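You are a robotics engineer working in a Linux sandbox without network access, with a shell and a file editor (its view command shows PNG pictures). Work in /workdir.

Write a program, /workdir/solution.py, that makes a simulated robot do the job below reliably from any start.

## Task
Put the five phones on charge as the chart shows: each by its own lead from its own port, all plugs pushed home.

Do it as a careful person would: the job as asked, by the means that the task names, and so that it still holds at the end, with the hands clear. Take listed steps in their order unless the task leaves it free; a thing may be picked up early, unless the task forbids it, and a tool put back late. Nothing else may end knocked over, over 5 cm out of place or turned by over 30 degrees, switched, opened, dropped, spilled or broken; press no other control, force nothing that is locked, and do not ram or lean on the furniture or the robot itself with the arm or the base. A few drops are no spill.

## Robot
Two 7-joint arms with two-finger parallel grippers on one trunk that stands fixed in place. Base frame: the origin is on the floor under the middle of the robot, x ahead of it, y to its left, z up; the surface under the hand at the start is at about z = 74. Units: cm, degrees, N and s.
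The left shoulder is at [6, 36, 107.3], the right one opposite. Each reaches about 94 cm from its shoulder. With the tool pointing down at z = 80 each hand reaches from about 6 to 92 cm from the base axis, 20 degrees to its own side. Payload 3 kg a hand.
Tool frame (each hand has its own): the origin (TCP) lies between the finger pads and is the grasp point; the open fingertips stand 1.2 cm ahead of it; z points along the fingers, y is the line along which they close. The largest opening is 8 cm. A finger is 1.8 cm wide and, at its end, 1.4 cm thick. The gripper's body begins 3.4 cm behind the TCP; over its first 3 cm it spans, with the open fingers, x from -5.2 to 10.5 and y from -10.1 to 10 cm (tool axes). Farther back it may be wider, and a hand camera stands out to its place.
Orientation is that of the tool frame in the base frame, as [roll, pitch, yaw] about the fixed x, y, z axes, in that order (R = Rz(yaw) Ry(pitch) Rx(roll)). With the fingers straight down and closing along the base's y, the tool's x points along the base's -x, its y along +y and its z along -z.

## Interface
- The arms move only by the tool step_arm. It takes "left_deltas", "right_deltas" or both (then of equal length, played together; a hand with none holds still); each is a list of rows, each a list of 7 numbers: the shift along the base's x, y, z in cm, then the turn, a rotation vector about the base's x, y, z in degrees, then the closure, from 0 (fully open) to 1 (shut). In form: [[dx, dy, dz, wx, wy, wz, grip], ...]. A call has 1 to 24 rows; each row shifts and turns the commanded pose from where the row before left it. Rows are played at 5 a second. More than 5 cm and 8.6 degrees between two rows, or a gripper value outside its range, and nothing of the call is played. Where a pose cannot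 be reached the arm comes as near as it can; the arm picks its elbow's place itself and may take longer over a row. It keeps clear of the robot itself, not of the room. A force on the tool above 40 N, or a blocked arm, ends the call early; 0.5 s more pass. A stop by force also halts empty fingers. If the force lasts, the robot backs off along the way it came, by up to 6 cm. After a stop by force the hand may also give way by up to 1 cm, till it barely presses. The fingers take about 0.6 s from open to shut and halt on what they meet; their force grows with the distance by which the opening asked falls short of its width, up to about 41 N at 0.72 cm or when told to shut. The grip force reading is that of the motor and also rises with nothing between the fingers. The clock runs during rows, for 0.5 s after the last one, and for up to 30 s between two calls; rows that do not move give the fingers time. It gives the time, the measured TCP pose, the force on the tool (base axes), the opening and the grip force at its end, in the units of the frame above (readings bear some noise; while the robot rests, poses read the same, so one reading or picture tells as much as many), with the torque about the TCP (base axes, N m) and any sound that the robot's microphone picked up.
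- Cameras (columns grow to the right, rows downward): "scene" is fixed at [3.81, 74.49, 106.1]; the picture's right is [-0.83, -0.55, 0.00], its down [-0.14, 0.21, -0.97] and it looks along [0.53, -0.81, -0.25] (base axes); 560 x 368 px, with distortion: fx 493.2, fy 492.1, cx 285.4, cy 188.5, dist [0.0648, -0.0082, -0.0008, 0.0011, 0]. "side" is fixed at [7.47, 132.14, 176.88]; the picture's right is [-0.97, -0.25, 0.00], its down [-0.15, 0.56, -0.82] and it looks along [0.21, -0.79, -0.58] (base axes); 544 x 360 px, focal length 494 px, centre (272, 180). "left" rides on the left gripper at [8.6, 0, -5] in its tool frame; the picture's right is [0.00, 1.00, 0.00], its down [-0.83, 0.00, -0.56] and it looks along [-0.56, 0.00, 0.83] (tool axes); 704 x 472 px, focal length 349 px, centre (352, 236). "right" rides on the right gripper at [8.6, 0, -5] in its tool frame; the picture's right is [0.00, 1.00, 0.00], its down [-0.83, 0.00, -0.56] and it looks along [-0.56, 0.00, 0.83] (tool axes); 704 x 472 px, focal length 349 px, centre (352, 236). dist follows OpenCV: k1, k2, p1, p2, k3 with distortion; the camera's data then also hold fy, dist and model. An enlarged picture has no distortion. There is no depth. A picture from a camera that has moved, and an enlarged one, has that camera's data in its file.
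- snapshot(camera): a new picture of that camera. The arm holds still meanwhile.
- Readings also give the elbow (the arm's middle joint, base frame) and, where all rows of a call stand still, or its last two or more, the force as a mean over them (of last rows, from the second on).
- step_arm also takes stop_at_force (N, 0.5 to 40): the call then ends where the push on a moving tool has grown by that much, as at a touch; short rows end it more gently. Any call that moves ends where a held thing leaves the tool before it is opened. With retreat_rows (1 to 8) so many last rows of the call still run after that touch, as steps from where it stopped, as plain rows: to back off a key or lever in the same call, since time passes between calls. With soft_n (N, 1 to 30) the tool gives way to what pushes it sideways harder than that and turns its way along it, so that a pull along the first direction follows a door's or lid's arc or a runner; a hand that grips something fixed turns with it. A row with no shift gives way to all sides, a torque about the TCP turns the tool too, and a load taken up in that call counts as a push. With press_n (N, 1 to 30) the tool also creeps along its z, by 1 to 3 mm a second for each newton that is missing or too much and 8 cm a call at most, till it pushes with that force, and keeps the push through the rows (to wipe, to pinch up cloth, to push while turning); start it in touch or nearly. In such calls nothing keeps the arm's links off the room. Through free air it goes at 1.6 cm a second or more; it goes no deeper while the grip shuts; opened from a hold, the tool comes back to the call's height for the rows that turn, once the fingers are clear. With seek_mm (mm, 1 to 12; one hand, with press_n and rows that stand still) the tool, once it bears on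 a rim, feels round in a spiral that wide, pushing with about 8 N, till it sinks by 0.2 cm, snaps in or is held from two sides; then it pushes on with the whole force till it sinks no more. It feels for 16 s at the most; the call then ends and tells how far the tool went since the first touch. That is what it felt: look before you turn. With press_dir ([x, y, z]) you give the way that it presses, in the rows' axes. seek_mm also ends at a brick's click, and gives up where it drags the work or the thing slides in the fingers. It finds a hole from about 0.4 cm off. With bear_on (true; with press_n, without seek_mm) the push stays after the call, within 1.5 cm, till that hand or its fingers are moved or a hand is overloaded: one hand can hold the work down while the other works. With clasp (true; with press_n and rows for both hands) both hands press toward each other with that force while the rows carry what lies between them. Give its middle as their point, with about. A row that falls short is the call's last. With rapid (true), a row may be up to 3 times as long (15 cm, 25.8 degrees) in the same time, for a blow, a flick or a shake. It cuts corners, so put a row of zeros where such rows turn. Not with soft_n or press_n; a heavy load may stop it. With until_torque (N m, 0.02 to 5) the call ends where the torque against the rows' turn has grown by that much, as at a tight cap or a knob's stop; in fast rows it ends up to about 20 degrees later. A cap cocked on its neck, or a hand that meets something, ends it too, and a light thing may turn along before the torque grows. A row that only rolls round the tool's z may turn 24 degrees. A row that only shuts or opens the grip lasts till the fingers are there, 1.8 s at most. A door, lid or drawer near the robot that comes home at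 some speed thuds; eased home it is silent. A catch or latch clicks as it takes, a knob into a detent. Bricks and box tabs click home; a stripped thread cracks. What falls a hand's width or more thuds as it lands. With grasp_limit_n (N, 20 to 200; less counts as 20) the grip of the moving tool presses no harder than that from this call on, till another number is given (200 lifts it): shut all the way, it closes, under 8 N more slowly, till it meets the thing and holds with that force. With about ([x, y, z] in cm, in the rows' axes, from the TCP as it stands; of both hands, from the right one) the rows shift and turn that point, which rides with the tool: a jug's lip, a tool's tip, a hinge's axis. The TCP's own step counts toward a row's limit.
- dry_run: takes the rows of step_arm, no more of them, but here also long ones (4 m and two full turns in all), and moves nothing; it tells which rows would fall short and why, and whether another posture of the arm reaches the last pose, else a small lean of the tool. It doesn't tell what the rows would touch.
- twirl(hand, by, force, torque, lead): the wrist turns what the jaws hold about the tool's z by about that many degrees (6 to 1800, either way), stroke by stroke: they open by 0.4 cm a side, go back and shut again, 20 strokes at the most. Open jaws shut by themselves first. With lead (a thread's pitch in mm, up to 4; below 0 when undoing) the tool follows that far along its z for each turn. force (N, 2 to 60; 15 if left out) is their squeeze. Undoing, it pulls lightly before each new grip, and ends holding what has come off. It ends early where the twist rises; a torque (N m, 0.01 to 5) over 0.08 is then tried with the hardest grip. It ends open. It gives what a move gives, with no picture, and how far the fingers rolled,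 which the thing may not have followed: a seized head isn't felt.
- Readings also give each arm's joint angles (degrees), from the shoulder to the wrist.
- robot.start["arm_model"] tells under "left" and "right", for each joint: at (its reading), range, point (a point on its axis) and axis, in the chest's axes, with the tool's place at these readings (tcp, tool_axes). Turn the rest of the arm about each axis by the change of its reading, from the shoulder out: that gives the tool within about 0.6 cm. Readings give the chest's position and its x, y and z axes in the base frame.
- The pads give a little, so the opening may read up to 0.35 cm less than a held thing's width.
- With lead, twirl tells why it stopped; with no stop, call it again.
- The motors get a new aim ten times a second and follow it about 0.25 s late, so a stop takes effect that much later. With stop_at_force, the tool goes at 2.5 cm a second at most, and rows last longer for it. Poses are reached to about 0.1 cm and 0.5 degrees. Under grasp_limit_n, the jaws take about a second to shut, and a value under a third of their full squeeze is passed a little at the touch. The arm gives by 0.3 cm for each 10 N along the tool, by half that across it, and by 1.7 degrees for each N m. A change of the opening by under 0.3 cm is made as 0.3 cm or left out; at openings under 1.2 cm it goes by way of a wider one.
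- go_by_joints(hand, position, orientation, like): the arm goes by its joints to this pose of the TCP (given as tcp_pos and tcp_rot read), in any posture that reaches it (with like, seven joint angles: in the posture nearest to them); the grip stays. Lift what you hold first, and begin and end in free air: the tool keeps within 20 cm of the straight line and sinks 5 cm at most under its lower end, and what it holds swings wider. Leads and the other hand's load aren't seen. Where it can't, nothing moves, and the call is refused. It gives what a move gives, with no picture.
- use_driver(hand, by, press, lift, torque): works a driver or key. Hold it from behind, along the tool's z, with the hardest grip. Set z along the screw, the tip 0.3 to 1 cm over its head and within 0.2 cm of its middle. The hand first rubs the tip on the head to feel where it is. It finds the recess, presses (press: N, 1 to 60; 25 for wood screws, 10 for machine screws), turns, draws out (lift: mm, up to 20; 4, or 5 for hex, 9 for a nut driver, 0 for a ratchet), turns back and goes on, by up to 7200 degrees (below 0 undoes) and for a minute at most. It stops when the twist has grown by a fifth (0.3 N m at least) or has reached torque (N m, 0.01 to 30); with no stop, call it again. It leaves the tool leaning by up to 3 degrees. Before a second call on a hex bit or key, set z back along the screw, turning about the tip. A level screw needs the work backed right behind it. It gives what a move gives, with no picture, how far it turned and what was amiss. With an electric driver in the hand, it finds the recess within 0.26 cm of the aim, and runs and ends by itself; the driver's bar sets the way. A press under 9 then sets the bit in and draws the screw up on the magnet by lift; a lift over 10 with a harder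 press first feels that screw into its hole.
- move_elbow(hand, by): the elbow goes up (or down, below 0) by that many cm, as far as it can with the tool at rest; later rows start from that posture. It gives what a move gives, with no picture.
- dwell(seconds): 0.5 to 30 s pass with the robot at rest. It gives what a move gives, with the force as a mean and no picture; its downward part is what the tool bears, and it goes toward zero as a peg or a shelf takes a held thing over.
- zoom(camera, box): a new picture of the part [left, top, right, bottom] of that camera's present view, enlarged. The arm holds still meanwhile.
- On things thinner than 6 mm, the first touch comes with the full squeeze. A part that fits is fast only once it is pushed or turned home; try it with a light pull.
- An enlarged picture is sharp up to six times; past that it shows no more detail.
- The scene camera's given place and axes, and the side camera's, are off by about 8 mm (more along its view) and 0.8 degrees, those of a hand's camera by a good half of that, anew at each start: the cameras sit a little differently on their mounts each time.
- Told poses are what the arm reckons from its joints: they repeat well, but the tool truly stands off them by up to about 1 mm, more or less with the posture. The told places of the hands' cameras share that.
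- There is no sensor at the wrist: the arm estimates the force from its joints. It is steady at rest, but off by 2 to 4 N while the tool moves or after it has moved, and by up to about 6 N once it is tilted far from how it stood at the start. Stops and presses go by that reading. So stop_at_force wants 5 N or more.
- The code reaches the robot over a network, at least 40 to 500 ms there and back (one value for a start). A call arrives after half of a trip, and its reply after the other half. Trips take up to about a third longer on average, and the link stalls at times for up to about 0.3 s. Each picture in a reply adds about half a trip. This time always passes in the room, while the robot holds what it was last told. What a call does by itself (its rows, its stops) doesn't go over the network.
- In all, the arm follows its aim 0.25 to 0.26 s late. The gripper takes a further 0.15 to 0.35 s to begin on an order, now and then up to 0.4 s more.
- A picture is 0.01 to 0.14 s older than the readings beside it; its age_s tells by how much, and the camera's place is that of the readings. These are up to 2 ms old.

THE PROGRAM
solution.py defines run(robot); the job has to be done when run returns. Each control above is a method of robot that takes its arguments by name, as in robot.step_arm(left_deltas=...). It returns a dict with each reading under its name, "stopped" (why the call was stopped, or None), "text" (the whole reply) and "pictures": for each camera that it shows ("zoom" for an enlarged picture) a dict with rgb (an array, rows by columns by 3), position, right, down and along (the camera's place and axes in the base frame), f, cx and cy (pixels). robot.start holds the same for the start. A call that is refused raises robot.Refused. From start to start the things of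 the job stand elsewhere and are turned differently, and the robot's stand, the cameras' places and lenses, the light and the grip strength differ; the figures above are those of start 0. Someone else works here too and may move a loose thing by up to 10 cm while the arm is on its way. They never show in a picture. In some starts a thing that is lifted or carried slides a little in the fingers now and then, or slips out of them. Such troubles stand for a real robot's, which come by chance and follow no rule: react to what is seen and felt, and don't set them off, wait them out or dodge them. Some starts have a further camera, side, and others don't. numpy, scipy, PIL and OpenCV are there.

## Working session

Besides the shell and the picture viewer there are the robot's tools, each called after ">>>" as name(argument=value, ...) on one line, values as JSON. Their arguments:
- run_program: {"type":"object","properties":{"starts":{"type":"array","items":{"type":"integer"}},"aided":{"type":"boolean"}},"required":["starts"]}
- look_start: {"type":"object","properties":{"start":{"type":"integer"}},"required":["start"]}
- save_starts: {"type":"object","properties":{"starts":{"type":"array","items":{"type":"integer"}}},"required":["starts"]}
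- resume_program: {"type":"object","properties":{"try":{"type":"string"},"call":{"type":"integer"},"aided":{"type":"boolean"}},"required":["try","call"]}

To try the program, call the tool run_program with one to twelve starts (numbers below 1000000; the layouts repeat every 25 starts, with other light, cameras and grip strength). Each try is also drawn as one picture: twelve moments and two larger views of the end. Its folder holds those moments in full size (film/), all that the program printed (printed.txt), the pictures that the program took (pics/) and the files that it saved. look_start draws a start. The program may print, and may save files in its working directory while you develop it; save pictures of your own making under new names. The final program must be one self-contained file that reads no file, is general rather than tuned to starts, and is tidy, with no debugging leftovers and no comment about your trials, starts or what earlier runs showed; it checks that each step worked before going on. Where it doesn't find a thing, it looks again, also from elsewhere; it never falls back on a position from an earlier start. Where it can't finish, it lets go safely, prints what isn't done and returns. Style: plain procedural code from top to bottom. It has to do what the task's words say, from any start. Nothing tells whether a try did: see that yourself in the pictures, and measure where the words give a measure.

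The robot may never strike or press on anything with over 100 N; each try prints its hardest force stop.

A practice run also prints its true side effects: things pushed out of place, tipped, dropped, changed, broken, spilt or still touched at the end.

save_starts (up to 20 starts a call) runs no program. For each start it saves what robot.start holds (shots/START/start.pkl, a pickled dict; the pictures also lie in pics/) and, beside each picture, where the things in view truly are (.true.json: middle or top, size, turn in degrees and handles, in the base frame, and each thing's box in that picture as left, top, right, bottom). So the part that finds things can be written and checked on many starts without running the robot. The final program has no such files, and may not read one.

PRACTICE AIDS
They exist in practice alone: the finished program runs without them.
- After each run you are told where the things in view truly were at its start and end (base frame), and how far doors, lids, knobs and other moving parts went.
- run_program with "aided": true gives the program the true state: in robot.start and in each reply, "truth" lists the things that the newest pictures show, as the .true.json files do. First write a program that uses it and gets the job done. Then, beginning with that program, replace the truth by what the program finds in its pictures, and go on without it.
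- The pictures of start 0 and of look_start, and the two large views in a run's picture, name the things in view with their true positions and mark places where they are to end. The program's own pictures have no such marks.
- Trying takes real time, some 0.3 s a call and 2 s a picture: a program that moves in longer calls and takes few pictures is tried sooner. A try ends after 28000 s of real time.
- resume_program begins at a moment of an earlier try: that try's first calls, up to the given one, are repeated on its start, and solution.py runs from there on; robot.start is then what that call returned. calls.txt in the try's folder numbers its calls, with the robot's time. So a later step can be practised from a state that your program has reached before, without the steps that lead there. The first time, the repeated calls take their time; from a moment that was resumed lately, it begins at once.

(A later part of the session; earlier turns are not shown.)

```bash
cd /workdir; grep -n "GAP\|PRESS" runs/046_start13401/log.txt | cut -c1-160 | tail -28; grep -n "GAP\|PRESS\|PUSHB" runs/046_start13400/log.txt | cut -c1-160 | tail -12; cat > gv.py <<'EOF'
from cl import *
ims=[]
for f in sys.argv[1:]:
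    pic,socket,kind,t=pickle.load(open(f,'rb'))
    g=seat_gap(pic,socket,kind); print(f,g,t,socket)
    im=np.ascontiguousarray(pic['rgb'])
    for dx in(0,-2.4):
        a,b=project(pic,socket+np.array([[dx,-2,0.4],[dx,2,0.4]])).astype(int); cv2.line(im,tuple(map(int,a)),tuple(map(int,b)),(255,0,255),1)
    ims.append(cv2.resize(im,(640,440)))
while len(ims)%2: ims.append(ims[0]*0)
Image.fromarray(np.vstack([np.hstack(ims[k:k+2]) for k in range(0,len(ims),2)])).save('view/a.png')
EOF
python3 gv.py $(ls runs/046_start13401/g*.pkl | tail -2) $(ls runs/046_start13400/g*.pkl | tail -2) $(ls runs/046_start13418/g*.pkl | tail -2)
```

```text
187:[504 957] GAP -0.060 [('blue flat plug', 55.3, -90.0, 90)]
188:[508 961] GAP 0.509 [('blue oval plug', 55.2, 90.0, 90)]
189:[512 965] GAP 0.500 [('white oval plug', 55.2, -90.0, 90)]
190:[512 965] PRESS ('blue', 'oval')
193:[521 984] PRESS ('green', 'flat')
196:[530 1000] PRESS ('white', 'oval')
200:[547 1029] GAP 0.010 [('orange oval plug', 55.2, -90.0, 91)]
201:[551 1035] GAP 0.000 [('green oval plug', 55.2, -90.0, 90)]
202:[555 1039] GAP 0.000 [('pink oval plug', 55.2, -90.0, 90)]
203:[559 1046] GAP -0.030 [('green flat plug', 55.3, -90.0, 91)]
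204:[563 1050] GAP -0.050 [('orange flat plug', 55.3, -90.0, 90)]
205:[567 1054] GAP -0.020 [('white flat plug', 55.3, -90.0, 88)]
206:[571 1058] GAP -0.040 [('pink flat plug', 55.3, -90.0, 90)]
207:[575 1062] GAP -0.050 [('blue flat plug', 55.3, -90.0, 90)]
208:[579 1066] GAP 0.485 [('blue oval plug', 55.2, 90.0, 91)]
209:[583 1072] GAP 0.470 [('white oval plug', 55.2, -90.0, 91)]
210:[583 1072] PRESS ('blue', 'oval')
213:[592 1091] PRESS ('white', 'oval')
217:[609 1120] GAP 0.010 [('orange oval plug', 55.2, -90.0, 91)]
218:[613 1124] GAP 0.010 [('green oval plug', 55.2, -90.0, 90)]
219:[617 1130] GAP 0.010 [('pink oval plug', 55.2, -90.0, 90)]
220:[621 1137] GAP -0.070 [('green flat plug', 55.3, -90.0, 91)]
221:[625 1141] GAP -0.050 [('orange flat plug', 55.3, -90.0, 90)]
222:[629 1144] GAP 0.000 [('white flat plug', 55.3, -90.0, 88)]
223:[633 1148] GAP -0.040 [('pink flat plug', 55.3, -90.0, 90)]
224:[637 1152] GAP -0.040 [('blue flat plug', 55.3, -90.0, 90)]
225:[641 1156] GAP 0.491 [('blue oval plug', 55.2, 90.0, 91)]
226:[645 1160] GAP 0.485 [('white oval plug', 55.2, -90.0, 91)]
164:[411 749] GAP 0.010 [('orange oval plug', 55.2, -90.0, 91)]
165:[415 755] GAP -0.020 [('green oval plug', 55.2, -90.0, 91)]
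166:[419 759] GAP -0.020 [('pink oval plug', 55.2, -90.0, 90)]
167:[423 764] GAP -0.010 [('green flat plug', 55.3, -90.0, 90)]
168:[427 768] GAP -0.020 [('orange flat plug', 55.3, -90.0, 90)]
169:[431 771] GAP -0.020 [('white flat plug', 55.3, -90.0, 90)]
170:[435 778] GAP 0.010 [('pink flat plug', 55.3, -90.0, 91)]
171:[439 783] GAP 0.010 [('blue flat plug', 55.3, -90.0, 90)]
172:[443 787] GAP 0.040 [('blue oval plug', 55.2, -90.0, 91)]
173:[447 791] GAP 0.055 [('white oval plug', 54.9, -89.0, 90)]
runs/046_start13401/g641.pkl 0.4908000000000001 [('blue oval plug', 55.2, 90.0, 91)] [55.96 25.03 77.2 ]
runs/046_start13401/g645.pkl 0.48519999999999985 [('white oval plug', 55.2, -90.0, 91)] [55.88 33.31 77.2 ]
runs/046_start13400/g443.pkl 0.040000000000000036 [('blue oval plug', 55.2, -90.0, 91)] [56.35 14.67 77.2 ]
runs/046_start13400/g447.pkl 0.05500000000000016 [('white oval plug', 54.9, -89.0, 90)] [56.42 23.17 77.2 ]
runs/046_start13418/g871.pkl 0.050000000000000266 [('blue oval plug', 69.8, 90.0, 90)] [71.59 19.58 77.2 ]
runs/046_start13418/g875.pkl 0.050000000000000266 [('white oval plug', 70.2, -90.0, 90)] [71.71 28.15 77.2 ]
```

View /workdir/view/a.png

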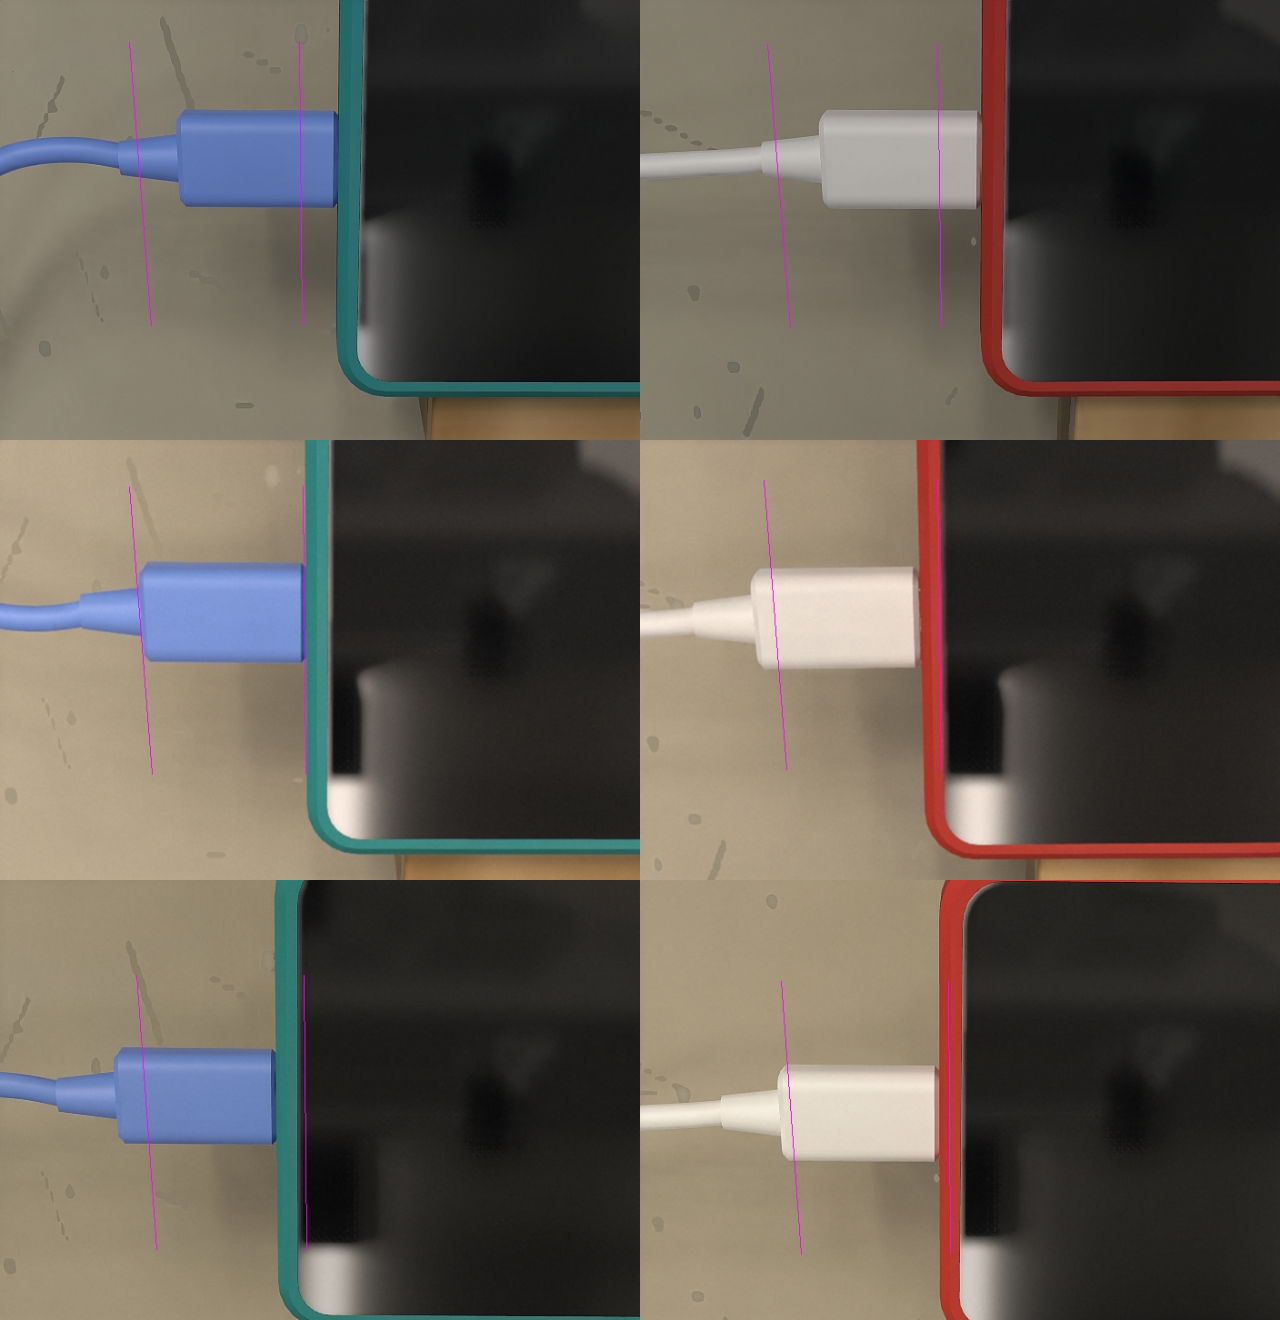

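```bash
cd /workdir && head -3 runs/046_start13401/log.txt | cut -c1-250; grep -h -A2 "survey" runs/04[56]_*/log.txt | grep -v "front\|^--" | cut -c1-190 | sed 's/\[(.blue.*//' ; cat runs/046_start13418/log.txt | cut -c1-200 | grep -v "rough\|socket\| aim\|GAP"
```

```text
[24 31] survey None {'left': array([ 0.26,  0.57, -0.41,  0.  ]), 'right': array([0.01, 0.08, 0.68, 0.  ])} [('blue', 'teal'), ('pink', 'yellow'), ('white', 'red'), ('orange', 'grey'), ('green', 'purple')]
[24 31]   front 56.353332900378646 3.3839421232348244 27.500000000000497
[24 31]    {'red': ((55.88), (33.31)), 'teal': ((55.96), (25.03)), 'yellow': ((56.49), (-9.66)), 'purple': ((56.46), (-18.07)), 'grey': ((56.35), (-26.54))} [55.99 14.82 55.99  0.42]
[24 26] survey None {'left': array([-0.18,  0.46,  1.13, -0.01]), 'right': array([-0.09,  0.31, -0.11,  0.01])} 
[24 26]    {'red': ((51.28), (18.29)), 'teal': ((51.22), (9.86)), 'grey': ((51.38), (-41.8)), 'yellow': ((51.28), (-24.96)), 'purple': ((51.35), (-33.39))} [ 51.43  -0.41  51.43 -14.81]
[26 32] survey None {'left': array([-0.16,  0.05,  0.04,  0.01]), 'right': array([-0.04,  0.38, -0.18, -0.  ])} 
[26 32]    {'red': ((51.29), (23.25)), 'teal': ((51.32), (14.8)), 'grey': ((51.22), (-36.63)), 'yellow': ((51.29), (-19.77)), 'purple': ((51.25), (-28.23))} [51.3   4.75 51.3  -9.65]
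[24 29] survey None {'left': array([-0.22,  0.03,  0.12,  0.01]), 'right': array([ 0.21,  0.13, -0.9 ,  0.  ])} 
[24 29]    {'red': ((71.5), (23.37)), 'teal': ((71.55), (14.84)), 'grey': ((71.41), (-36.83)), 'yellow': ((71.54), (-19.9)), 'purple': ((71.32), (-28.4))} [71.38  4.62 71.38 -9.78]
[24 28] survey None {'left': array([0.14, 0.1 , 0.14, 0.  ]), 'right': array([-0.79,  0.47, -1.14, -0.  ])} 
[24 28]    {'red': ((56.49), (33.24)), 'teal': ((56.53), (24.86)), 'yellow': ((56.35), (-9.89)), 'grey': ((67.12), (-27.35)), 'purple': ((56.51), (-18.39))} [56.38 14.68 56.38  0.28]
[24 24] survey None {'left': array([-0.62, -0.14,  0.46, -0.01]), 'right': array([-0.38,  0.08, -0.06,  0.01])} 
[24 24]    {'red': ((56.55), (33.38)), 'teal': ((56.64), (24.83)), 'yellow': ((56.43), (-9.93)), 'grey': ((56.37), (-26.79)), 'purple': ((56.24), (-18.4))} [56.35 14.69 56.6   0.29]
[24 30] survey None {'left': array([ 0.06,  0.14, -1.02, -0.01]), 'right': array([-0.19,  0.21, -0.61, -0.  ])} 
[24 30]    {'red': ((61.58), (28.39)), 'teal': ((61.45), (19.9)), 'yellow': ((61.48), (-14.84)), 'grey': ((71.66), (-31.58)), 'purple': ((61.42), (-23.29))} [61.48  9.72 61.48 -4.68]
[28 27] survey None {'left': array([-0.51,  0.56, -0.57,  0.01]), 'right': array([-0.45,  0.25,  0.69,  0.01])} 
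[28 27]    {'red': ((71.44), (28.41)), 'yellow': ((71.39), (-14.77)), 'purple': ((71.4), (-23.22)), 'grey': ((71.4), (-31.66)), 'teal': ((71.47), (19.91))} [71.31  9.73 71.31 -4.67]
[24 25] survey None {'left': array([ 0.3, -0.3,  0.2, -0. ]), 'right': array([ 0.1 , -0.68, -0.51,  0.  ])} 
[24 25]    {'red': ((51.52), (33.33)), 'teal': ((51.57), (24.76)), 'yellow': ((51.31), (-9.8)), 'grey': ((51.17), (-26.74)), 'purple': ((51.29), (-18.31))} [51.42 14.66 51.42  0.26]
[24 26] survey None {'left': array([-0.39, -0.21, -0.12, -0.  ]), 'right': array([0.13, 0.34, 0.32, 0.  ])} 
[24 26]    {'red': ((56.68), (23.33)), 'teal': ((56.71), (14.76)), 'yellow': ((56.45), (-19.82)), 'purple': ((56.33), (-28.31)), 'grey': ((56.32), (-36.72))} [56.3   4.65 56.3  -9.75]
[24 29] survey None {'left': array([-0.15,  0.41, -0.23, -0.01]), 'right': array([ 0.24,  0.05, -0.37,  0.01])} 
[24 29]    {'red': ((66.49), (18.21)), 'teal': ((66.61), (9.67)), 'yellow': ((66.53), (-24.96)), 'purple': ((66.48), (-33.48)), 'grey': ((66.37), (-41.94))} [ 66.41  -0.5   66.41 -14.9 ]
[24 28] survey None {'left': array([-0.07, -0.5 , -0.33, -0.01]), 'right': array([-0.52,  0.01, -0.31,  0.01])} 
[24 28]    {'red': ((71.45), (23.25)), 'teal': ((71.39), (14.75)), 'grey': ((71.32), (-36.82)), 'yellow': ((71.29), (-19.92)), 'purple': ((71.29), (-28.36))} [71.35  4.64 71.35 -9.76]
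[24 29] survey None {'left': array([ 0.46,  0.27, -0.11,  0.01]), 'right': array([-0.18, -0.66, -0.3 , -0.01])} 
[24 29]    {'red': ((51.63), (18.3)), 'teal': ((51.6), (9.88)), 'grey': ((51.42), (-41.65)), 'yellow': ((51.54), (-24.7)), 'purple': ((51.52), (-33.21))} [ 51.36  -0.26  51.36 -14.66]
[24 27] survey None {'left': array([-0.18,  0.46,  1.13, -0.01]), 'right': array([-0.09,  0.31, -0.11,  0.01])} 
[24 27]    {'red': ((51.28), (18.27)), 'teal': ((51.28), (9.8)), 'yellow': ((51.24), (-24.96)), 'purple': ((51.34), (-33.38)), 'grey': ((51.4), (-41.82))} [ 51.43  -0.4   51.43 -14.8 ]
[24 29] survey None {'left': array([-0.22,  0.03,  0.12,  0.01]), 'right': array([ 0.21,  0.14, -0.9 ,  0.  ])} 
[24 29]    {'red': ((71.58), (23.35)), 'teal': ((71.51), (14.83)), 'yellow': ((71.58), (-19.88)), 'purple': ((71.35), (-28.37)), 'grey': ((71.42), (-36.82))} [71.42  4.61 71.42 -9.79]
[24 30] survey None {'left': array([0.14, 0.1 , 0.14, 0.  ]), 'right': array([-0.79,  0.47, -1.14, -0.  ])} 
[24 30]    {'red': ((56.49), (33.27)), 'teal': ((56.51), (24.87)), 'yellow': ((56.53), (-9.8)), 'purple': ((56.52), (-18.24)), 'grey': ((56.47), (-26.75))} [56.39 14.66 56.39  0.26]
[24 30] survey None {'left': array([ 0.06,  0.14, -1.02, -0.01]), 'right': array([-0.19,  0.22, -0.61, -0.  ])} 
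[24 30]    {'red': ((61.41), (28.35)), 'teal': ((61.55), (19.87)), 'yellow': ((61.49), (-14.82)), 'purple': ((61.46), (-23.15)), 'grey': ((61.27), (-31.6))} [61.44  9.7  61.44 -4.7 ]
[24 30] survey None {'left': array([ 0.38,  0.12, -0.04,  0.  ]), 'right': array([-0.18, -0.35,  0.62,  0.  ])} 
[24 30]    {'red': ((56.42), (23.17)), 'teal': ((56.35), (14.67)), 'yellow': ((55.95), (-19.83)), 'purple': ((55.95), (-28.19)), 'grey': ((55.97), (-36.51))} [56.05  4.72 56.05 -9.68]
[24 31] survey None {'left': array([ 0.26,  0.57, -0.41,  0.  ]), 'right': array([0.01, 0.08, 0.68, 0.  ])} 
[24 31]    {'red': ((55.88), (33.31)), 'teal': ((55.96), (25.03)), 'yellow': ((56.49), (-9.66)), 'purple': ((56.46), (-18.07)), 'grey': ((56.35), (-26.54))} [55.99 14.82 55.99  0.42]
[24 32] survey None {'left': array([-0.28,  0.26, -0.21, -0.  ]), 'right': array([-0.58, -0.5 , -0.11,  0.  ])} 
[24 32]    {'red': ((51.5), (23.26)), 'teal': ((51.44), (14.76)), 'yellow': ((51.39), (-20.0)), 'purple': ((51.37), (-28.34)), 'grey': ((51.27), (-36.83))} [51.22  4.58 51.22 -9.82]
[24 31] survey None {'left': array([ 0.21, -0.28, -0.65,  0.  ]), 'right': array([-0.05, -0.36, -1.18,  0.  ])} 
[24 31]    {'red': ((71.71), (28.15)), 'teal': ((71.59), (19.58)), 'yellow': ((71.48), (-14.99)), 'purple': ((71.43), (-23.44)), 'grey': ((71.46), (-31.88))} [71.56  9.46 71.56 -4.94]
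[24 31] survey None {'left': array([ 0.21, -0.28, -0.65,  0.  ]), 'right': array([-0.05, -0.36, -1.18,  0.  ])} [('blue', 'teal'), ('pink', 'yellow'), ('white', 'red'), ('orange', 'grey'), ('green', '
[24 31]   front 71.4783111252285 -1.8692864877474342 42.40000000000037
[24 31]    {'red': ((71.71), (28.15)), 'teal': ((71.59), (19.58)), 'yellow': ((71.48), (-14.99)), 'purple': ((71.43), (-23.44)), 'grey': ((71.46), (-31.88))} [71.56  9.46 71.56 -4.94]
[28 37] overview seated 0 b(-3,-18,-76,1.8) o(-4,34,87,1.8) w(-14,-14,-95,1.6) g(-24,15,98,1.6) p(-12,-26,-101,1.4) p(-4,25,77,1.8) b(-13,33,98,1.4) w(-8,37,92,1.2) g(-17,-37,-82,1.2) o(-7,-17,-86,1.4
[28 37] TURN ('orange', 'oval') right try 1 False
[35 54]    lower [ -6.44 -17.87   1.3  -86.     0.     0.  ] left -0.05 
[36 56]    width 1.17
[36 56]    place [-24.08 -15.     0.6 ]
[36 56]    LAY [-24.08 -15.     0.6 ] -72
[37 56]       STOPPED stopped in row 5 (right hand): the held thing left the tool; the commanded pose is now the ['lay_down', 'carry'] [0.6, -0.1, -0.3] [0.1, -0.2, -0.3]
[43 66] overview seated 0 b(-3,-18,-76,1.8) o(-4,34,86,1.8) g(-24,15,98,1.6) w(-14,-14,-95,1.6) p(-12,-26,-101,1.4) p(-4,25,78,1.8) b(-13,33,98,1.4) g(-17,-37,-82,1.2) w(-8,37,92,1.2) o(-7,-18,-90,1.4
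[43 66] TURN ('orange', 'oval') right try 2 False
[50 84]    lower [ -6.5  -17.58   1.3  -92.     0.     0.  ] left 0.06 
[51 85]    width 1.2
[51 85]    place [-24.08 -14.5    0.6 ]
[51 85]    LAY [-24.08 -14.5    0.6 ] -71
[60 101] overview seated 0 b(-3,-17,-69,1.8) w(-14,-14,-95,1.6) g(-24,15,98,1.6) o(-4,30,80,1.8) p(-12,-26,-101,1.4) p(-6,25,67,1.6) b(-13,33,98,1.4) g(-17,-37,-82,1.2) w(-8,37,93,1.2) o(-24,-15,-90,1
[60 101] TURN ('green', 'flat') left try 1 True
[68 118]    lower [-24.17  15.21   1.3   97.     0.     0.  ] left 0.01 
[69 119]    width 1.48
[70 119]    fit [ 0.4   0.07 -0.81  0.5   0.  ] [(([ 0.32,  0.03, -0.83]), 0)]
[70 119]    held (array([ 0.46,  0.07, -0.88,  0.5 ]), -0.08) 38.8
[75 128]    fit [ 0.44  0.05 -0.85  0.5   0.  ] [(([ 0.45, -0.06, -0.77]), 0)]
[77 135]    push 20 True [0.73 0.05 0.01] 1.48
[84 147] overview seated 1 b(-3,-17,-69,1.8) o(-3,31,79,1.8) w(-14,-14,-95,1.6) p(-6,25,67,1.8) p(-12,-26,-99,1.4) b(-13,33,99,1.4) w(-8,37,93,1.2) g(-16,-38,-83,1.4) o(-25,-17,-116,1.4) | 
[84 147] TURN ('orange', 'flat') left try 1 True
[91 164]    lower [-3.54 30.63  1.52 79.    0.   -5.  ] left 0.07 
[92 165]    width 1.48
[93 165]    fit [ 0.27  0.05 -0.76  2.   -5.  ] [(([ 0.41,  0.03, -0.92]), 2)]
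[93 165]    held (array([ 0.35,  0.05, -0.86,  2.  ]), -0.11) 39.2
[98 174]    fit [ 0.23  0.04 -0.74  1.5  -5.  ] [(([ 0.27,  0.07, -0.96]), 2)]
[100 180]    push 20 False [0.26 0.03 0.08] 1.48
[101 184]    push 30 True [0.9  0.02 0.07] 1.48
[108 194] overview seated 2 b(-3,-17,-68,1.8) p(-6,25,67,1.8) w(-14,-14,-95,1.6) p(-12,-26,-99,1.4) b(-13,33,99,1.4) g(-16,-38,-82,1.4) w(-8,37,93,1.2) o(-28,-21,-134,1.4) | oO1.2
[108 194] TURN ('pink', 'flat') left try 1 True
[115 210]    lower [-5.78 24.87  1.3  67.    0.    0.  ] left 0.00 
[116 212]    width 1.51
[117 212]    fit [ 0.03  0.03 -0.59  0.    0.  ] [(([ 0.23,  0.1 , -0.82]), 0)]
[117 212]    held (array([ 0.25,  0.03, -0.87,  0.  ]), -0.27) 38.8
[122 220]    fit [ 0.07  0.03 -0.79  2.    0.  ] [(([ 0.23,  0.11, -1.11]), 3)]
[124 227]    push 20 False [ 0.76  0.06 -0.01] 1.48
[125 231]    push 30 True [ 0.97  0.03 -0.02] 1.48
[132 240] overview seated 3 b(-3,-17,-67,1.8) w(-14,-14,-96,1.6) p(-12,-26,-102,1.4) b(-13,33,98,1.4) w(-8,37,92,1.2) g(-16,-38,-82,1.4) o(-28,-21,-138,1.4) | oO1.2
[132 240] TURN ('blue', 'flat') right try 1 True
[139 256]    lower [ -3.24 -17.28   1.52 -68.     0.     5.  ] left -0.04 
[140 258]    width 1.48
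[140 258]    place [-24.08 -14.     0.6 ]
[140 258]    LAY [-24.08 -14.     0.6 ] -70
[149 274] overview seated 3 b(-24,-16,-102,1.8) w(-14,-14,-96,1.6) p(-12,-26,-107,1.4) b(-13,32,101,1.4) g(-16,-38,-80,1.4) w(-8,37,94,1.2) | oO1.6
[149 274] TURN ('blue', 'flat') left try 2 True
[157 290]    lower [ -24.12  -16.23    1.3  -102.      0.      0.  ] left 0.31 
[158 291]    width 1.48
[159 291]    fit [ 0.09  0.03 -0.86 -1.5   5.  ] [(([ 0.14,  0.04, -1.14]), -1)]
[159 291]    held (array([ 0.21,  0.03, -1.  , -1.5 ]), -0.14) 38.7
[164 300]    fit [ 0.09  0.04 -0.9  -1.5   0.  ] [(([ 0.28,  0.08, -1.17]), -1)]
[166 308]    push 20 True [0.84 0.02 0.13] 1.48
[173 317] overview seated 4 w(-14,-14,-95,1.6) p(-12,-26,-106,1.4) g(-17,-35,-82,1.4) w(-8,37,92,1.2) b(-13,35,106,1.0) | bO1.5 oO1.5
[173 317] TURN ('white', 'flat') right try 1 True
[181 333]    lower [-14.23 -14.18   1.3  -95.     0.     0.  ] left 0.31 
[182 335]    width 1.48
[183 335]    fit [ 0.14 -0.   -0.92  1.    0.  ] [(([ 0.14, -0.08, -1.05]), 1)]
[183 335]    held (array([ 0.28, -0.  , -1.1 ,  1.  ]), -0.18) 39.5
[188 343]    fit [ 0.15 -0.   -0.9   7.    0.  ] [(([ 0.24,  0.04, -1.12]), 8)]
[190 350]    push 20 False [ 0.73  0.03 -0.03] 1.48
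[191 354]    push 30 True [ 1.01  0.05 -0.08] 1.48
[198 363] overview seated 5 p(-12,-26,-90,1.4) g(-17,-33,-84,1.2) w(-8,38,95,1.2) b(-13,36,102,1.0) | bO1.3 oO4.0
[198 363] TURN ('blue', 'oval') left try 1 True
[206 379]    lower [-12.55  36.17   1.3  101.     0.     0.  ] left -0.03 
[207 380]    width 0.7
[207 380]    held None 38.3
[209 382]    fit [ 0.39 -0.07 -0.68  1.   65.  ] [(([ 0.06,  0.09, -0.68]), 0)]
[218 401]    width 1.12
[218 401]    FLATTEN True 1.12
[219 401]    fit [  0.14   0.04  -0.45   0.5  -45.  ] [(([ 0.32,  0.03, -0.59]), 0)]
[219 401]    SQUARE
[225 412]    width 0.7
[225 412]    held None 38.8
[225 412]    place [-16.58  32.5    0.6 ]
[225 412]    LAY [-16.58  32.5    0.6 ] 69
[234 427] overview seated 5 p(-12,-26,-92,1.4) g(-17,-33,-84,1.4) w(-8,38,75,1.2) b(-16,36,93,1.0) | bO1.5 oO4.0
[234 427] TURN ('blue', 'oval') left try 2 True
[242 442]    lower [-16.45  36.33   1.3   94.     0.     0.  ] left -0.02 
[243 443]    width 0.73
[243 443]    held None 39.0
[245 445]    fit [  0.24  -0.06  -0.48   1.5  -65.  ] [(([ 0.3 , -0.08, -0.6 ]), 0)]
[253 462]    width 1.17
[253 462]    FLATTEN True 1.17
[254 462]    fit [-0.06  0.05 -0.44  0.   35.  ] [(([ 0.21,  0.01, -0.68]), 0)]
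[254 462]    SQUARE
[258 468]       STOPPED stopped in row 3 (left hand): the held thing left the tool; the commanded pose is now the  ['measure_hold', 'square_up'] [1.1, -0.6, 2.1] [-1.0, 0.0, -1.1]
[260 471]    width 0.7
[260 471]    held None 38.9
[260 471]    place [-17.08  37.     0.6 ]
[260 471]    LAY [-17.08  37.     0.6 ] 72
[269 487] overview seated 5 p(-12,-26,-90,1.4) g(-18,-32,-84,1.4) w(-8,38,68,1.2) b(-17,37,85,1.0) | bO1.5 oO4.0
[269 487] TURN ('blue', 'oval') left try 3 True
[277 502]    lower [-16.78  37.33   1.3   83.     0.     0.  ] left 0.01 
[278 503]    width 0.7
[278 503]    held None 39.0
[280 505]    fit [  0.31  -0.19  -0.5   -2.   -45.  ] [(([ 0.25, -0.2 , -0.59]), 0)]
[288 521]    width 0.7
[288 521]    FLATTEN True 0.7
[288 521]    held None 38.9
[288 521]    place [-17.08  37.5    0.6 ]
[288 521]    LAY [-17.08  37.5    0.6 ] 72
[297 536] overview seated 5 p(-12,-26,-90,1.4) g(-18,-31,-83,1.4) w(-8,38,67,1.2) b(-17,38,90,1.0) | bO1.5 oO4.0
[297 536] TURN ('blue', 'oval') left try 4 True
[305 551]    lower [-16.86  37.97   1.3   87.     0.     0.  ] left 0.00 
[306 553]    width 0.73
[306 553]    held None 38.9
[308 554]    fit [  0.01  -0.12  -1.22 -25.   -65.  ] [(([ 0.28, -0.15, -0.65]), 0)]
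[316 570]    width 1.09
[316 570]    FLATTEN True 1.09
[316 570]    held None 33.6
[316 570]    place [-17.58  38.5    0.6 ]
[316 570]    LAY [-17.58  38.5    0.6 ] 73
[325 585] overview seated 5 p(-12,-26,-88,1.4) b(-17,38,90,1.4) g(-18,-30,-82,1.2) w(-8,38,65,1.2) | bO1.2 oO3.9
[325 585] TURN ('blue', 'oval') left try 5 True
[333 600]    lower [-17.15  38.53   1.3   90.     0.     0.  ] left 0.02 
[334 602]    width 1.2
[335 602]    fit [  0.09   0.04  -0.56  -0.5  -25.  ] [(([ 0.37,  0.07, -0.82]), 0)]
[335 602]    SQUARE
[341 613]    width 1.17
[342 613]    fit [ 0.11  0.04 -0.63  0.   -5.  ] [(([ 0.38,  0.08, -0.92]), 0)]
[342 613]    held (array([ 0.34,  0.04, -0.92,  0.  ]), -0.29) 34.4
[347 621]    fit [ 0.11  0.03 -0.6   0.5  -5.  ] [(([ 0.2 ,  0.1 , -0.92]), 0)]
[349 628]    push 20 False [0.36 0.01 0.02] 1.17
[350 631]    push 30 True [ 0.58 -0.02 -0.04] 1.2
[357 640] overview seated 6 p(-12,-26,-88,1.4) g(-18,-30,-82,1.4) w(-8,38,66,1.2) | oO3.9
[357 640] TURN ('white', 'oval') left try 1 True
[364 654]    lower [-8.09 38.17  1.3  64.    0.    0.  ] left 0.03 
[365 656]    width 1.17
[366 656]    fit [ 0.04  0.03 -0.73  0.    0.  ] [(([ 0.19,  0.14, -0.95]), 0)]
[366 656]    held (array([ 0.23,  0.03, -0.95,  0.  ]), -0.23) 39.3
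[371 663]    fit [-0.03  0.04 -0.65  1.    0.  ] [(([ 0.03,  0.05, -0.97]), 0)]
[373 670]    push 20 True [0.68 0.02 0.01] 1.17
[380 679] overview seated 7 p(-12,-26,-88,1.4) g(-18,-30,-83,1.4) | oO3.9
[380 679] TURN ('pink', 'oval') right try 1 True
[388 695]    lower [-11.61 -26.03   1.3  -87.     0.     0.  ] left -0.04 
[389 696]    width 1.17
[390 696]    fit [ 0.1  -0.   -0.62  2.    0.  ] [(([ 0.15, -0.05, -0.82]), 1)]
[390 696]    held (array([ 0.26, -0.  , -0.82,  2.  ]), -0.2) 39.0
[395 704]    fit [ 0.12  0.01 -0.63  2.    0.  ] [(([ 0.08,  0.13, -0.85]), 1)]
[397 712]    push 20 True [0.9  0.02 0.01] 1.17
[404 721] overview seated 8 g(-18,-30,-81,1.4) | oO3.9
[404 721] TURN ('green', 'oval') right try 1 True
[412 736]    lower [-17.57 -30.06   1.3  -81.     0.     0.  ] left -0.01 
[413 737]    width 1.17
[414 737]    fit [ 0.17 -0.   -0.73 -0.5   0.  ] [(([ 0.11, -0.03, -0.85]), 1)]
[414 737]    held (array([ 0.26, -0.  , -0.85, -0.5 ]), -0.12) 39.3
[419 745]    fit [ 0.27  0.   -0.76  1.    0.  ] [(([ 0.19,  0.12, -0.84]), 0)]
[421 753]    push 20 True [ 0.88 -0.01 -0.03] 1.17
[428 762] overview seated 9  | oO3.9
[428 762] DRAG orange oval [-28.78  -7.5    0.6 ]
[432 770]    hold ('right', 'pinch', array([-27.94,  -7.34,  29.24]), 0.9)
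[436 777]    lower [-27.94  -7.34   1.05  29.24   0.     0.  ] left 0.20 
[438 780]    width 0.31
[438 780]    place [-24.08  -9.5    0.6 ]
[445 793] overview seated 9  | oO4.0
[445 793] DRAG orange oval [-28.78  -8.2    0.6 ]
[449 801]    hold ('right', 'pinch', array([-27.66,  -7.73,  33.63]), 1.3)
[453 808]    lower [-27.66  -7.73   1.05  33.63   0.     0.  ] left 0.20 
[455 811]    width 0.21
[455 811]    place [-24.08  -9.5    0.6 ]
[462 824] overview seated 9  | oO4.0
[462 824] DRAG orange oval [-28.78  -7.9    0.6 ]
[466 832]    hold ('right', 'pinch', array([-23.85,  -5.24,  32.46]), 5.6)
[470 839]    lower [-23.85  -5.24   1.05  32.46   0.     0.  ] left 0.20 
[472 842]    width 0.18
[472 842]    place [-24.08  -9.     0.6 ]
[480 856] overview seated 9 o(-14,-27,-180,1.4) o(-1,-26,15,1.2) o(-4,-27,-159,1.0) o(-6,-27,-165,1.0) | oF1.6 oO4.1
[480 856] TURN ('orange', 'oval') right try 6 True
[489 873] overview seated 9 o(-6,-27,170,1.4) o(-4,-27,-16,0.8) o(-2,-27,-168,0.8) | oF1.2 oO4.0
[489 873] DRAG orange oval [ -6.34 -26.96   0.6 ]
[489 873]    hold None
[493 877] overview seated 9 o(-6,-27,169,1.4) o(-2,-27,-169,0.8) o(-4,-1,147,0.8) | oF1.2 oO4.0
[493 877] TURN ('orange', 'oval') right try 8 True
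[502 893] overview seated 9  | oF1.2 oO1.5
[502 893] DRAG orange oval [ -1.88 -29.7    0.6 ]
[506 900]    hold ('right', 'pinch', array([ -4.07, -31.21,  28.62]), 2.7)
[509 907]    lower [ -4.07 -31.21   1.05  28.62   0.     0.  ] left 0.20 
[511 908]       STOPPED stopped in row 1 (right hand): the force on the tool passed its limit at 40 N (the reading ['drag_cable', 'set_opening'] [-0.4, -1.1, 0.7] [-1.6, -0.9, 0.9]
[511 910]    width 0.52
[511 910]    place [ -9.08 -32.5    0.6 ]
[519 925] overview seated 9  | oO1.5
[519 925] DRAG orange oval [ -1.88 -30.     0.6 ]
[523 934]    hold ('right', 'pinch', array([ -7.15, -31.25, -26.78]), 5.4)
[526 942]    lower [ -7.15 -31.25   1.05 -26.78   0.     0.  ] left 0.23 
[528 945]    width 0.21
[528 945]    place [ -9.58 -30.5    0.6 ]
[535 957] overview seated 9 o(-7,-31,25,0.8) | oO1.5
[535 957] TURN ('orange', 'oval') right try 11 True
[543 972]    lower [ -6.8  -31.39   1.3   25.     0.     0.  ] left 0.04 
[544 974]    width 0.73
[544 974]    held None 39.0
[546 976]    fit [ -0.02   0.17  -1.15 -20.5  -35.  ] [(([ 0.44,  0.59, -0.64]), 0)]
[551 984]       STOPPED stopped in row 6 (right hand): the force on the tool passed its limit at 40 N (the reading ['roll_flat', 'shift'] [0.0, -0.1, 0.6] [-0.2, -0.9, -0.8]
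[553 988]    width 0.7
[553 988]    FLATTEN True 0.7
[553 988]    held None 39.2
[553 988]    place [ -9.08 -32.     0.6 ]
[553 988]    LAY [ -9.08 -32.     0.6 ] -58
[562 1005] overview seated 9 o(-7,-31,0,0.8) | oO1.5
[562 1005] TURN ('orange', 'oval') right try 12 True
[570 1020]    lower [ -6.45 -30.88   1.3    0.     0.     0.  ] left 0.06 
[571 1022]    width 0.7
[571 1022]    held None 39.9
[573 1023]    fit [ 0.32  0.05 -0.68  1.5  65.  ] [(([-0.01,  0.21, -0.6 ]), 0)]
[581 1039]    width 0.7
[581 1039]    FLATTEN True 0.7
[581 1039]    held None 38.9
[581 1039]    place [ -9.08 -31.     0.6 ]
[581 1039]    LAY [ -9.08 -31.     0.6 ] -57
[590 1055] overview seated 9 o(-8,-31,-8,0.8) | oO1.5
[590 1055] TURN ('orange', 'oval') right try 13 True
[598 1070]    lower [ -7.49 -31.36   1.3   -8.     0.     0.  ] left 0.08 
[599 1071]    width 0.7
[599 1071]    held None 39.1
[601 1072]    fit [ 0.33  0.03 -0.74  0.   65.  ] [(([-0.17,  0.19, -0.62]), 0)]
[609 1089]    width 1.22
[609 1089]    FLATTEN True 1.22
[610 1089]    fit [ -0.06  -0.    -0.53  -1.5  -25.  ] [(([-0.14,  0.09, -0.61]), -1)]
[610 1089]    SQUARE
[616 1099]    width 0.73
[616 1099]    held None 38.8
[616 1099]    place [ -9.08 -30.5    0.6 ]
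[616 1099]    LAY [ -9.08 -30.5    0.6 ] -57
[625 1119] overview seated 9 o(-9,-31,-21,0.8) | oO1.5
[625 1119] TURN ('orange', 'oval') right try 14 True
[633 1134]    lower [ -8.72 -30.57   1.3  -20.     0.     0.  ] left -0.01 
[634 1135]    width 0.73
[634 1135]    held None 38.9
[636 1137]    fit [ 0.25  0.08 -0.57 -1.   45.  ] [(([-0.05,  0.32, -0.58]), 0)]
[644 1153]    width 1.2
[644 1153]    FLATTEN True 1.2
[645 1153]    fit [ -0.04  -0.    -0.51  -0.5  -30.  ] [(([-0.08,  0.04, -0.63]), 0)]
[645 1153]    SQUARE
[651 1164]    width 0.7
[651 1164]    held None 38.4
[651 1164]    place [ -9.08 -31.     0.6 ]
[651 1164]    LAY [ -9.08 -31.     0.6 ] -57
[660 1179] overview seated 9 o(-8,-31,-14,1.0) | oO1.5
[660 1179] TURN ('orange', 'oval') right try 15 True
[668 1193]    lower [ -7.74 -31.27   1.3  -15.     0.     0.  ] left -0.02 
[669 1195]    width 0.7
[669 1195]    held None 38.6
[671 1196]    fit [ 0.24  0.1  -0.48 -0.5  45.  ] [(([ 0.07,  0.28, -0.55]), 0)]
[677 1207]       STOPPED stopped in row 7 (right hand): the force on the tool passed its limit at 40 N (the reading ['roll_flat', 'shift'] [-0.1, -0.6, 0.3] [-0.7, -0.9, -0.4]
[679 1212]    width 0.7
[679 1212]    FLATTEN True 0.7
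[679 1212]    held None 39.7
[679 1212]    place [-10.08 -31.5    0.6 ]
[679 1212]    LAY [-10.08 -31.5    0.6 ] -59
[688 1227] overview seated 9 o(-10,-32,-25,1.0) | oO1.5
[688 1227] TURN ('orange', 'oval') right try 16 True
[696 1241]    lower [ -9.73 -31.72   1.3  -27.     0.     0.  ] left 0.06 
[697 1243]    width 0.73
[697 1243]    held None 39.3
[699 1244]    fit [ 0.27  0.13 -0.64  1.   65.  ] [(([-0.04,  0.18, -0.6 ]), 0)]
[705 1255]       STOPPED stopped in row 8 (right hand): the force on the tool passed its limit at 40 N (the reading ['roll_flat', 'shift'] [0.1, -0.2, 0.8] [-1.0, -1.7, -1.2]
[707 1260]    width 1.2
[707 1260]    FLATTEN True 1.2
[708 1260]    fit [  0.01  -0.    -0.51  -1.   -25.  ] [(([ 0.02,  0.02, -0.6 ]), 0)]
[708 1260]    SQUARE
[714 1270]    width 0.7
[714 1270]    held None 38.6
[714 1270]    place [ -9.58 -31.     0.6 ]
[714 1270]    LAY [ -9.58 -31.     0.6 ] -58
[723 1285] overview seated 9 o(-9,-31,-24,1.0) | oO1.5
[759 1331] PRESS ('green', 'flat')
[764 1344]    width 1.51
[765 1346]    push 20 False [0.14 0.15 0.02] 1.48
[768 1351] PRESS ('orange', 'flat')
[773 1359]    width 1.51
[774 1362]    push 20 False [0.17 0.15 0.05] 1.51
[777 1367] PRESS ('pink', 'flat')
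[782 1379]    width 1.51
[783 1382]    push 20 False [-0.03  0.09  0.08] 1.51
[790 1392] overview seated 9 o(-9,-31,-24,1.0) | oO1.5 gF1.2
[826 1439] PRESS ('white', 'flat')
[831 1451]    width 1.51
[832 1454]    push 20 False [ 0.03  0.09 -0.13] 1.51
[839 1464] overview seated 9 o(-9,-31,-26,1.0) | oO1.5 gF1.2
```

```bash
cd /workdir && python3 sb.py runs/046_start13418 28 60 84 108 149 173 198 428 480 502 535 660
```

```text
(no output)
```

View /workdir/view/a.png

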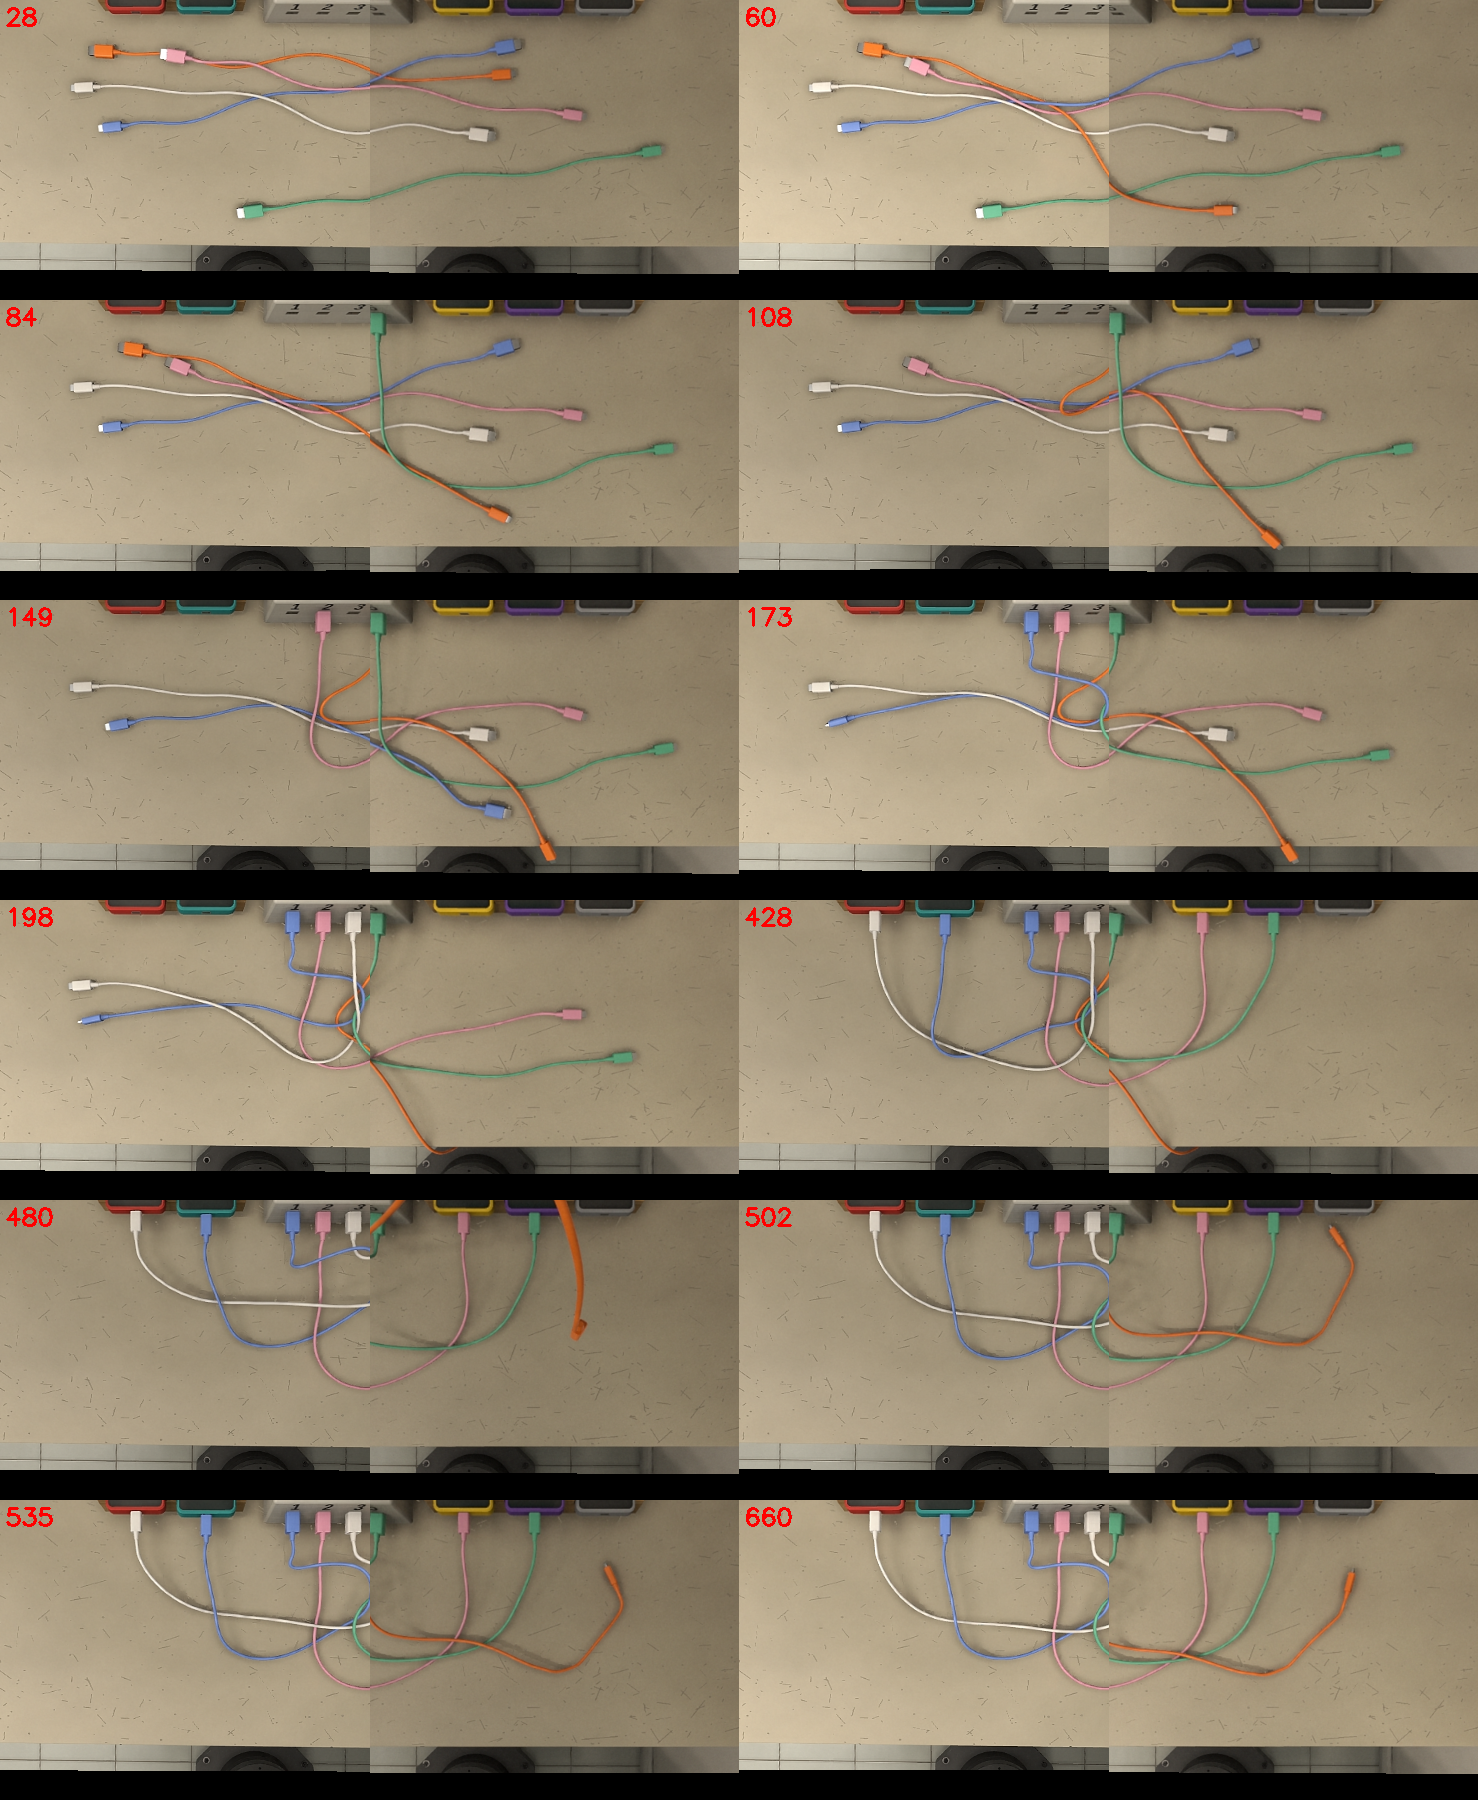

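```bash
cd /workdir && python3 - <<'EOF'
from cl import *
d='runs/046_start13418'
ims=[getpic(d,n)['rgb'] for n in (432,449,466,480,484,489)]
ims=[cv2.resize(i,(704,472)) for i in ims]
Image.fromarray(np.vstack([np.hstack(ims[k:k+2]) for k in range(0,len(ims),2)])).save('view/a.png')
EOF
sed -n '466,482p' runs/046_start13418/calls.txt | cut -c1-260; grep -h "LAY" runs/04[56]*/log.txt | awk '{print $4,$5}' | sed 's/\[//' | awk '{printf "%d\n",$1}' | sort -n | uniq -c
```

```text
466 832.2 s snapshot
467 834.3 s step_arm
468 835.5 s step_arm
469 837.0 s step_arm
470 839.1 s step_arm
471 840.2 s step_arm
472 841.5 s step_arm
473 847.2 s step_arm
474 848.2 s step_arm
475 849.7 s step_arm
476 851.8 s step_arm
477 854.0 s go_by_joints
478 856.5 s go_by_joints
479 856.9 s snapshot
480 857.4 s snapshot
481 861.0 s go_by_joints
482 863.2 s go_by_joints
     14 -24
      1 -19
      1 -18
      4 -17
      2 -16
      3 -15
      1 -14
      5 -13
     15 -12
      2 -11
      3 -10
     10 -9
```

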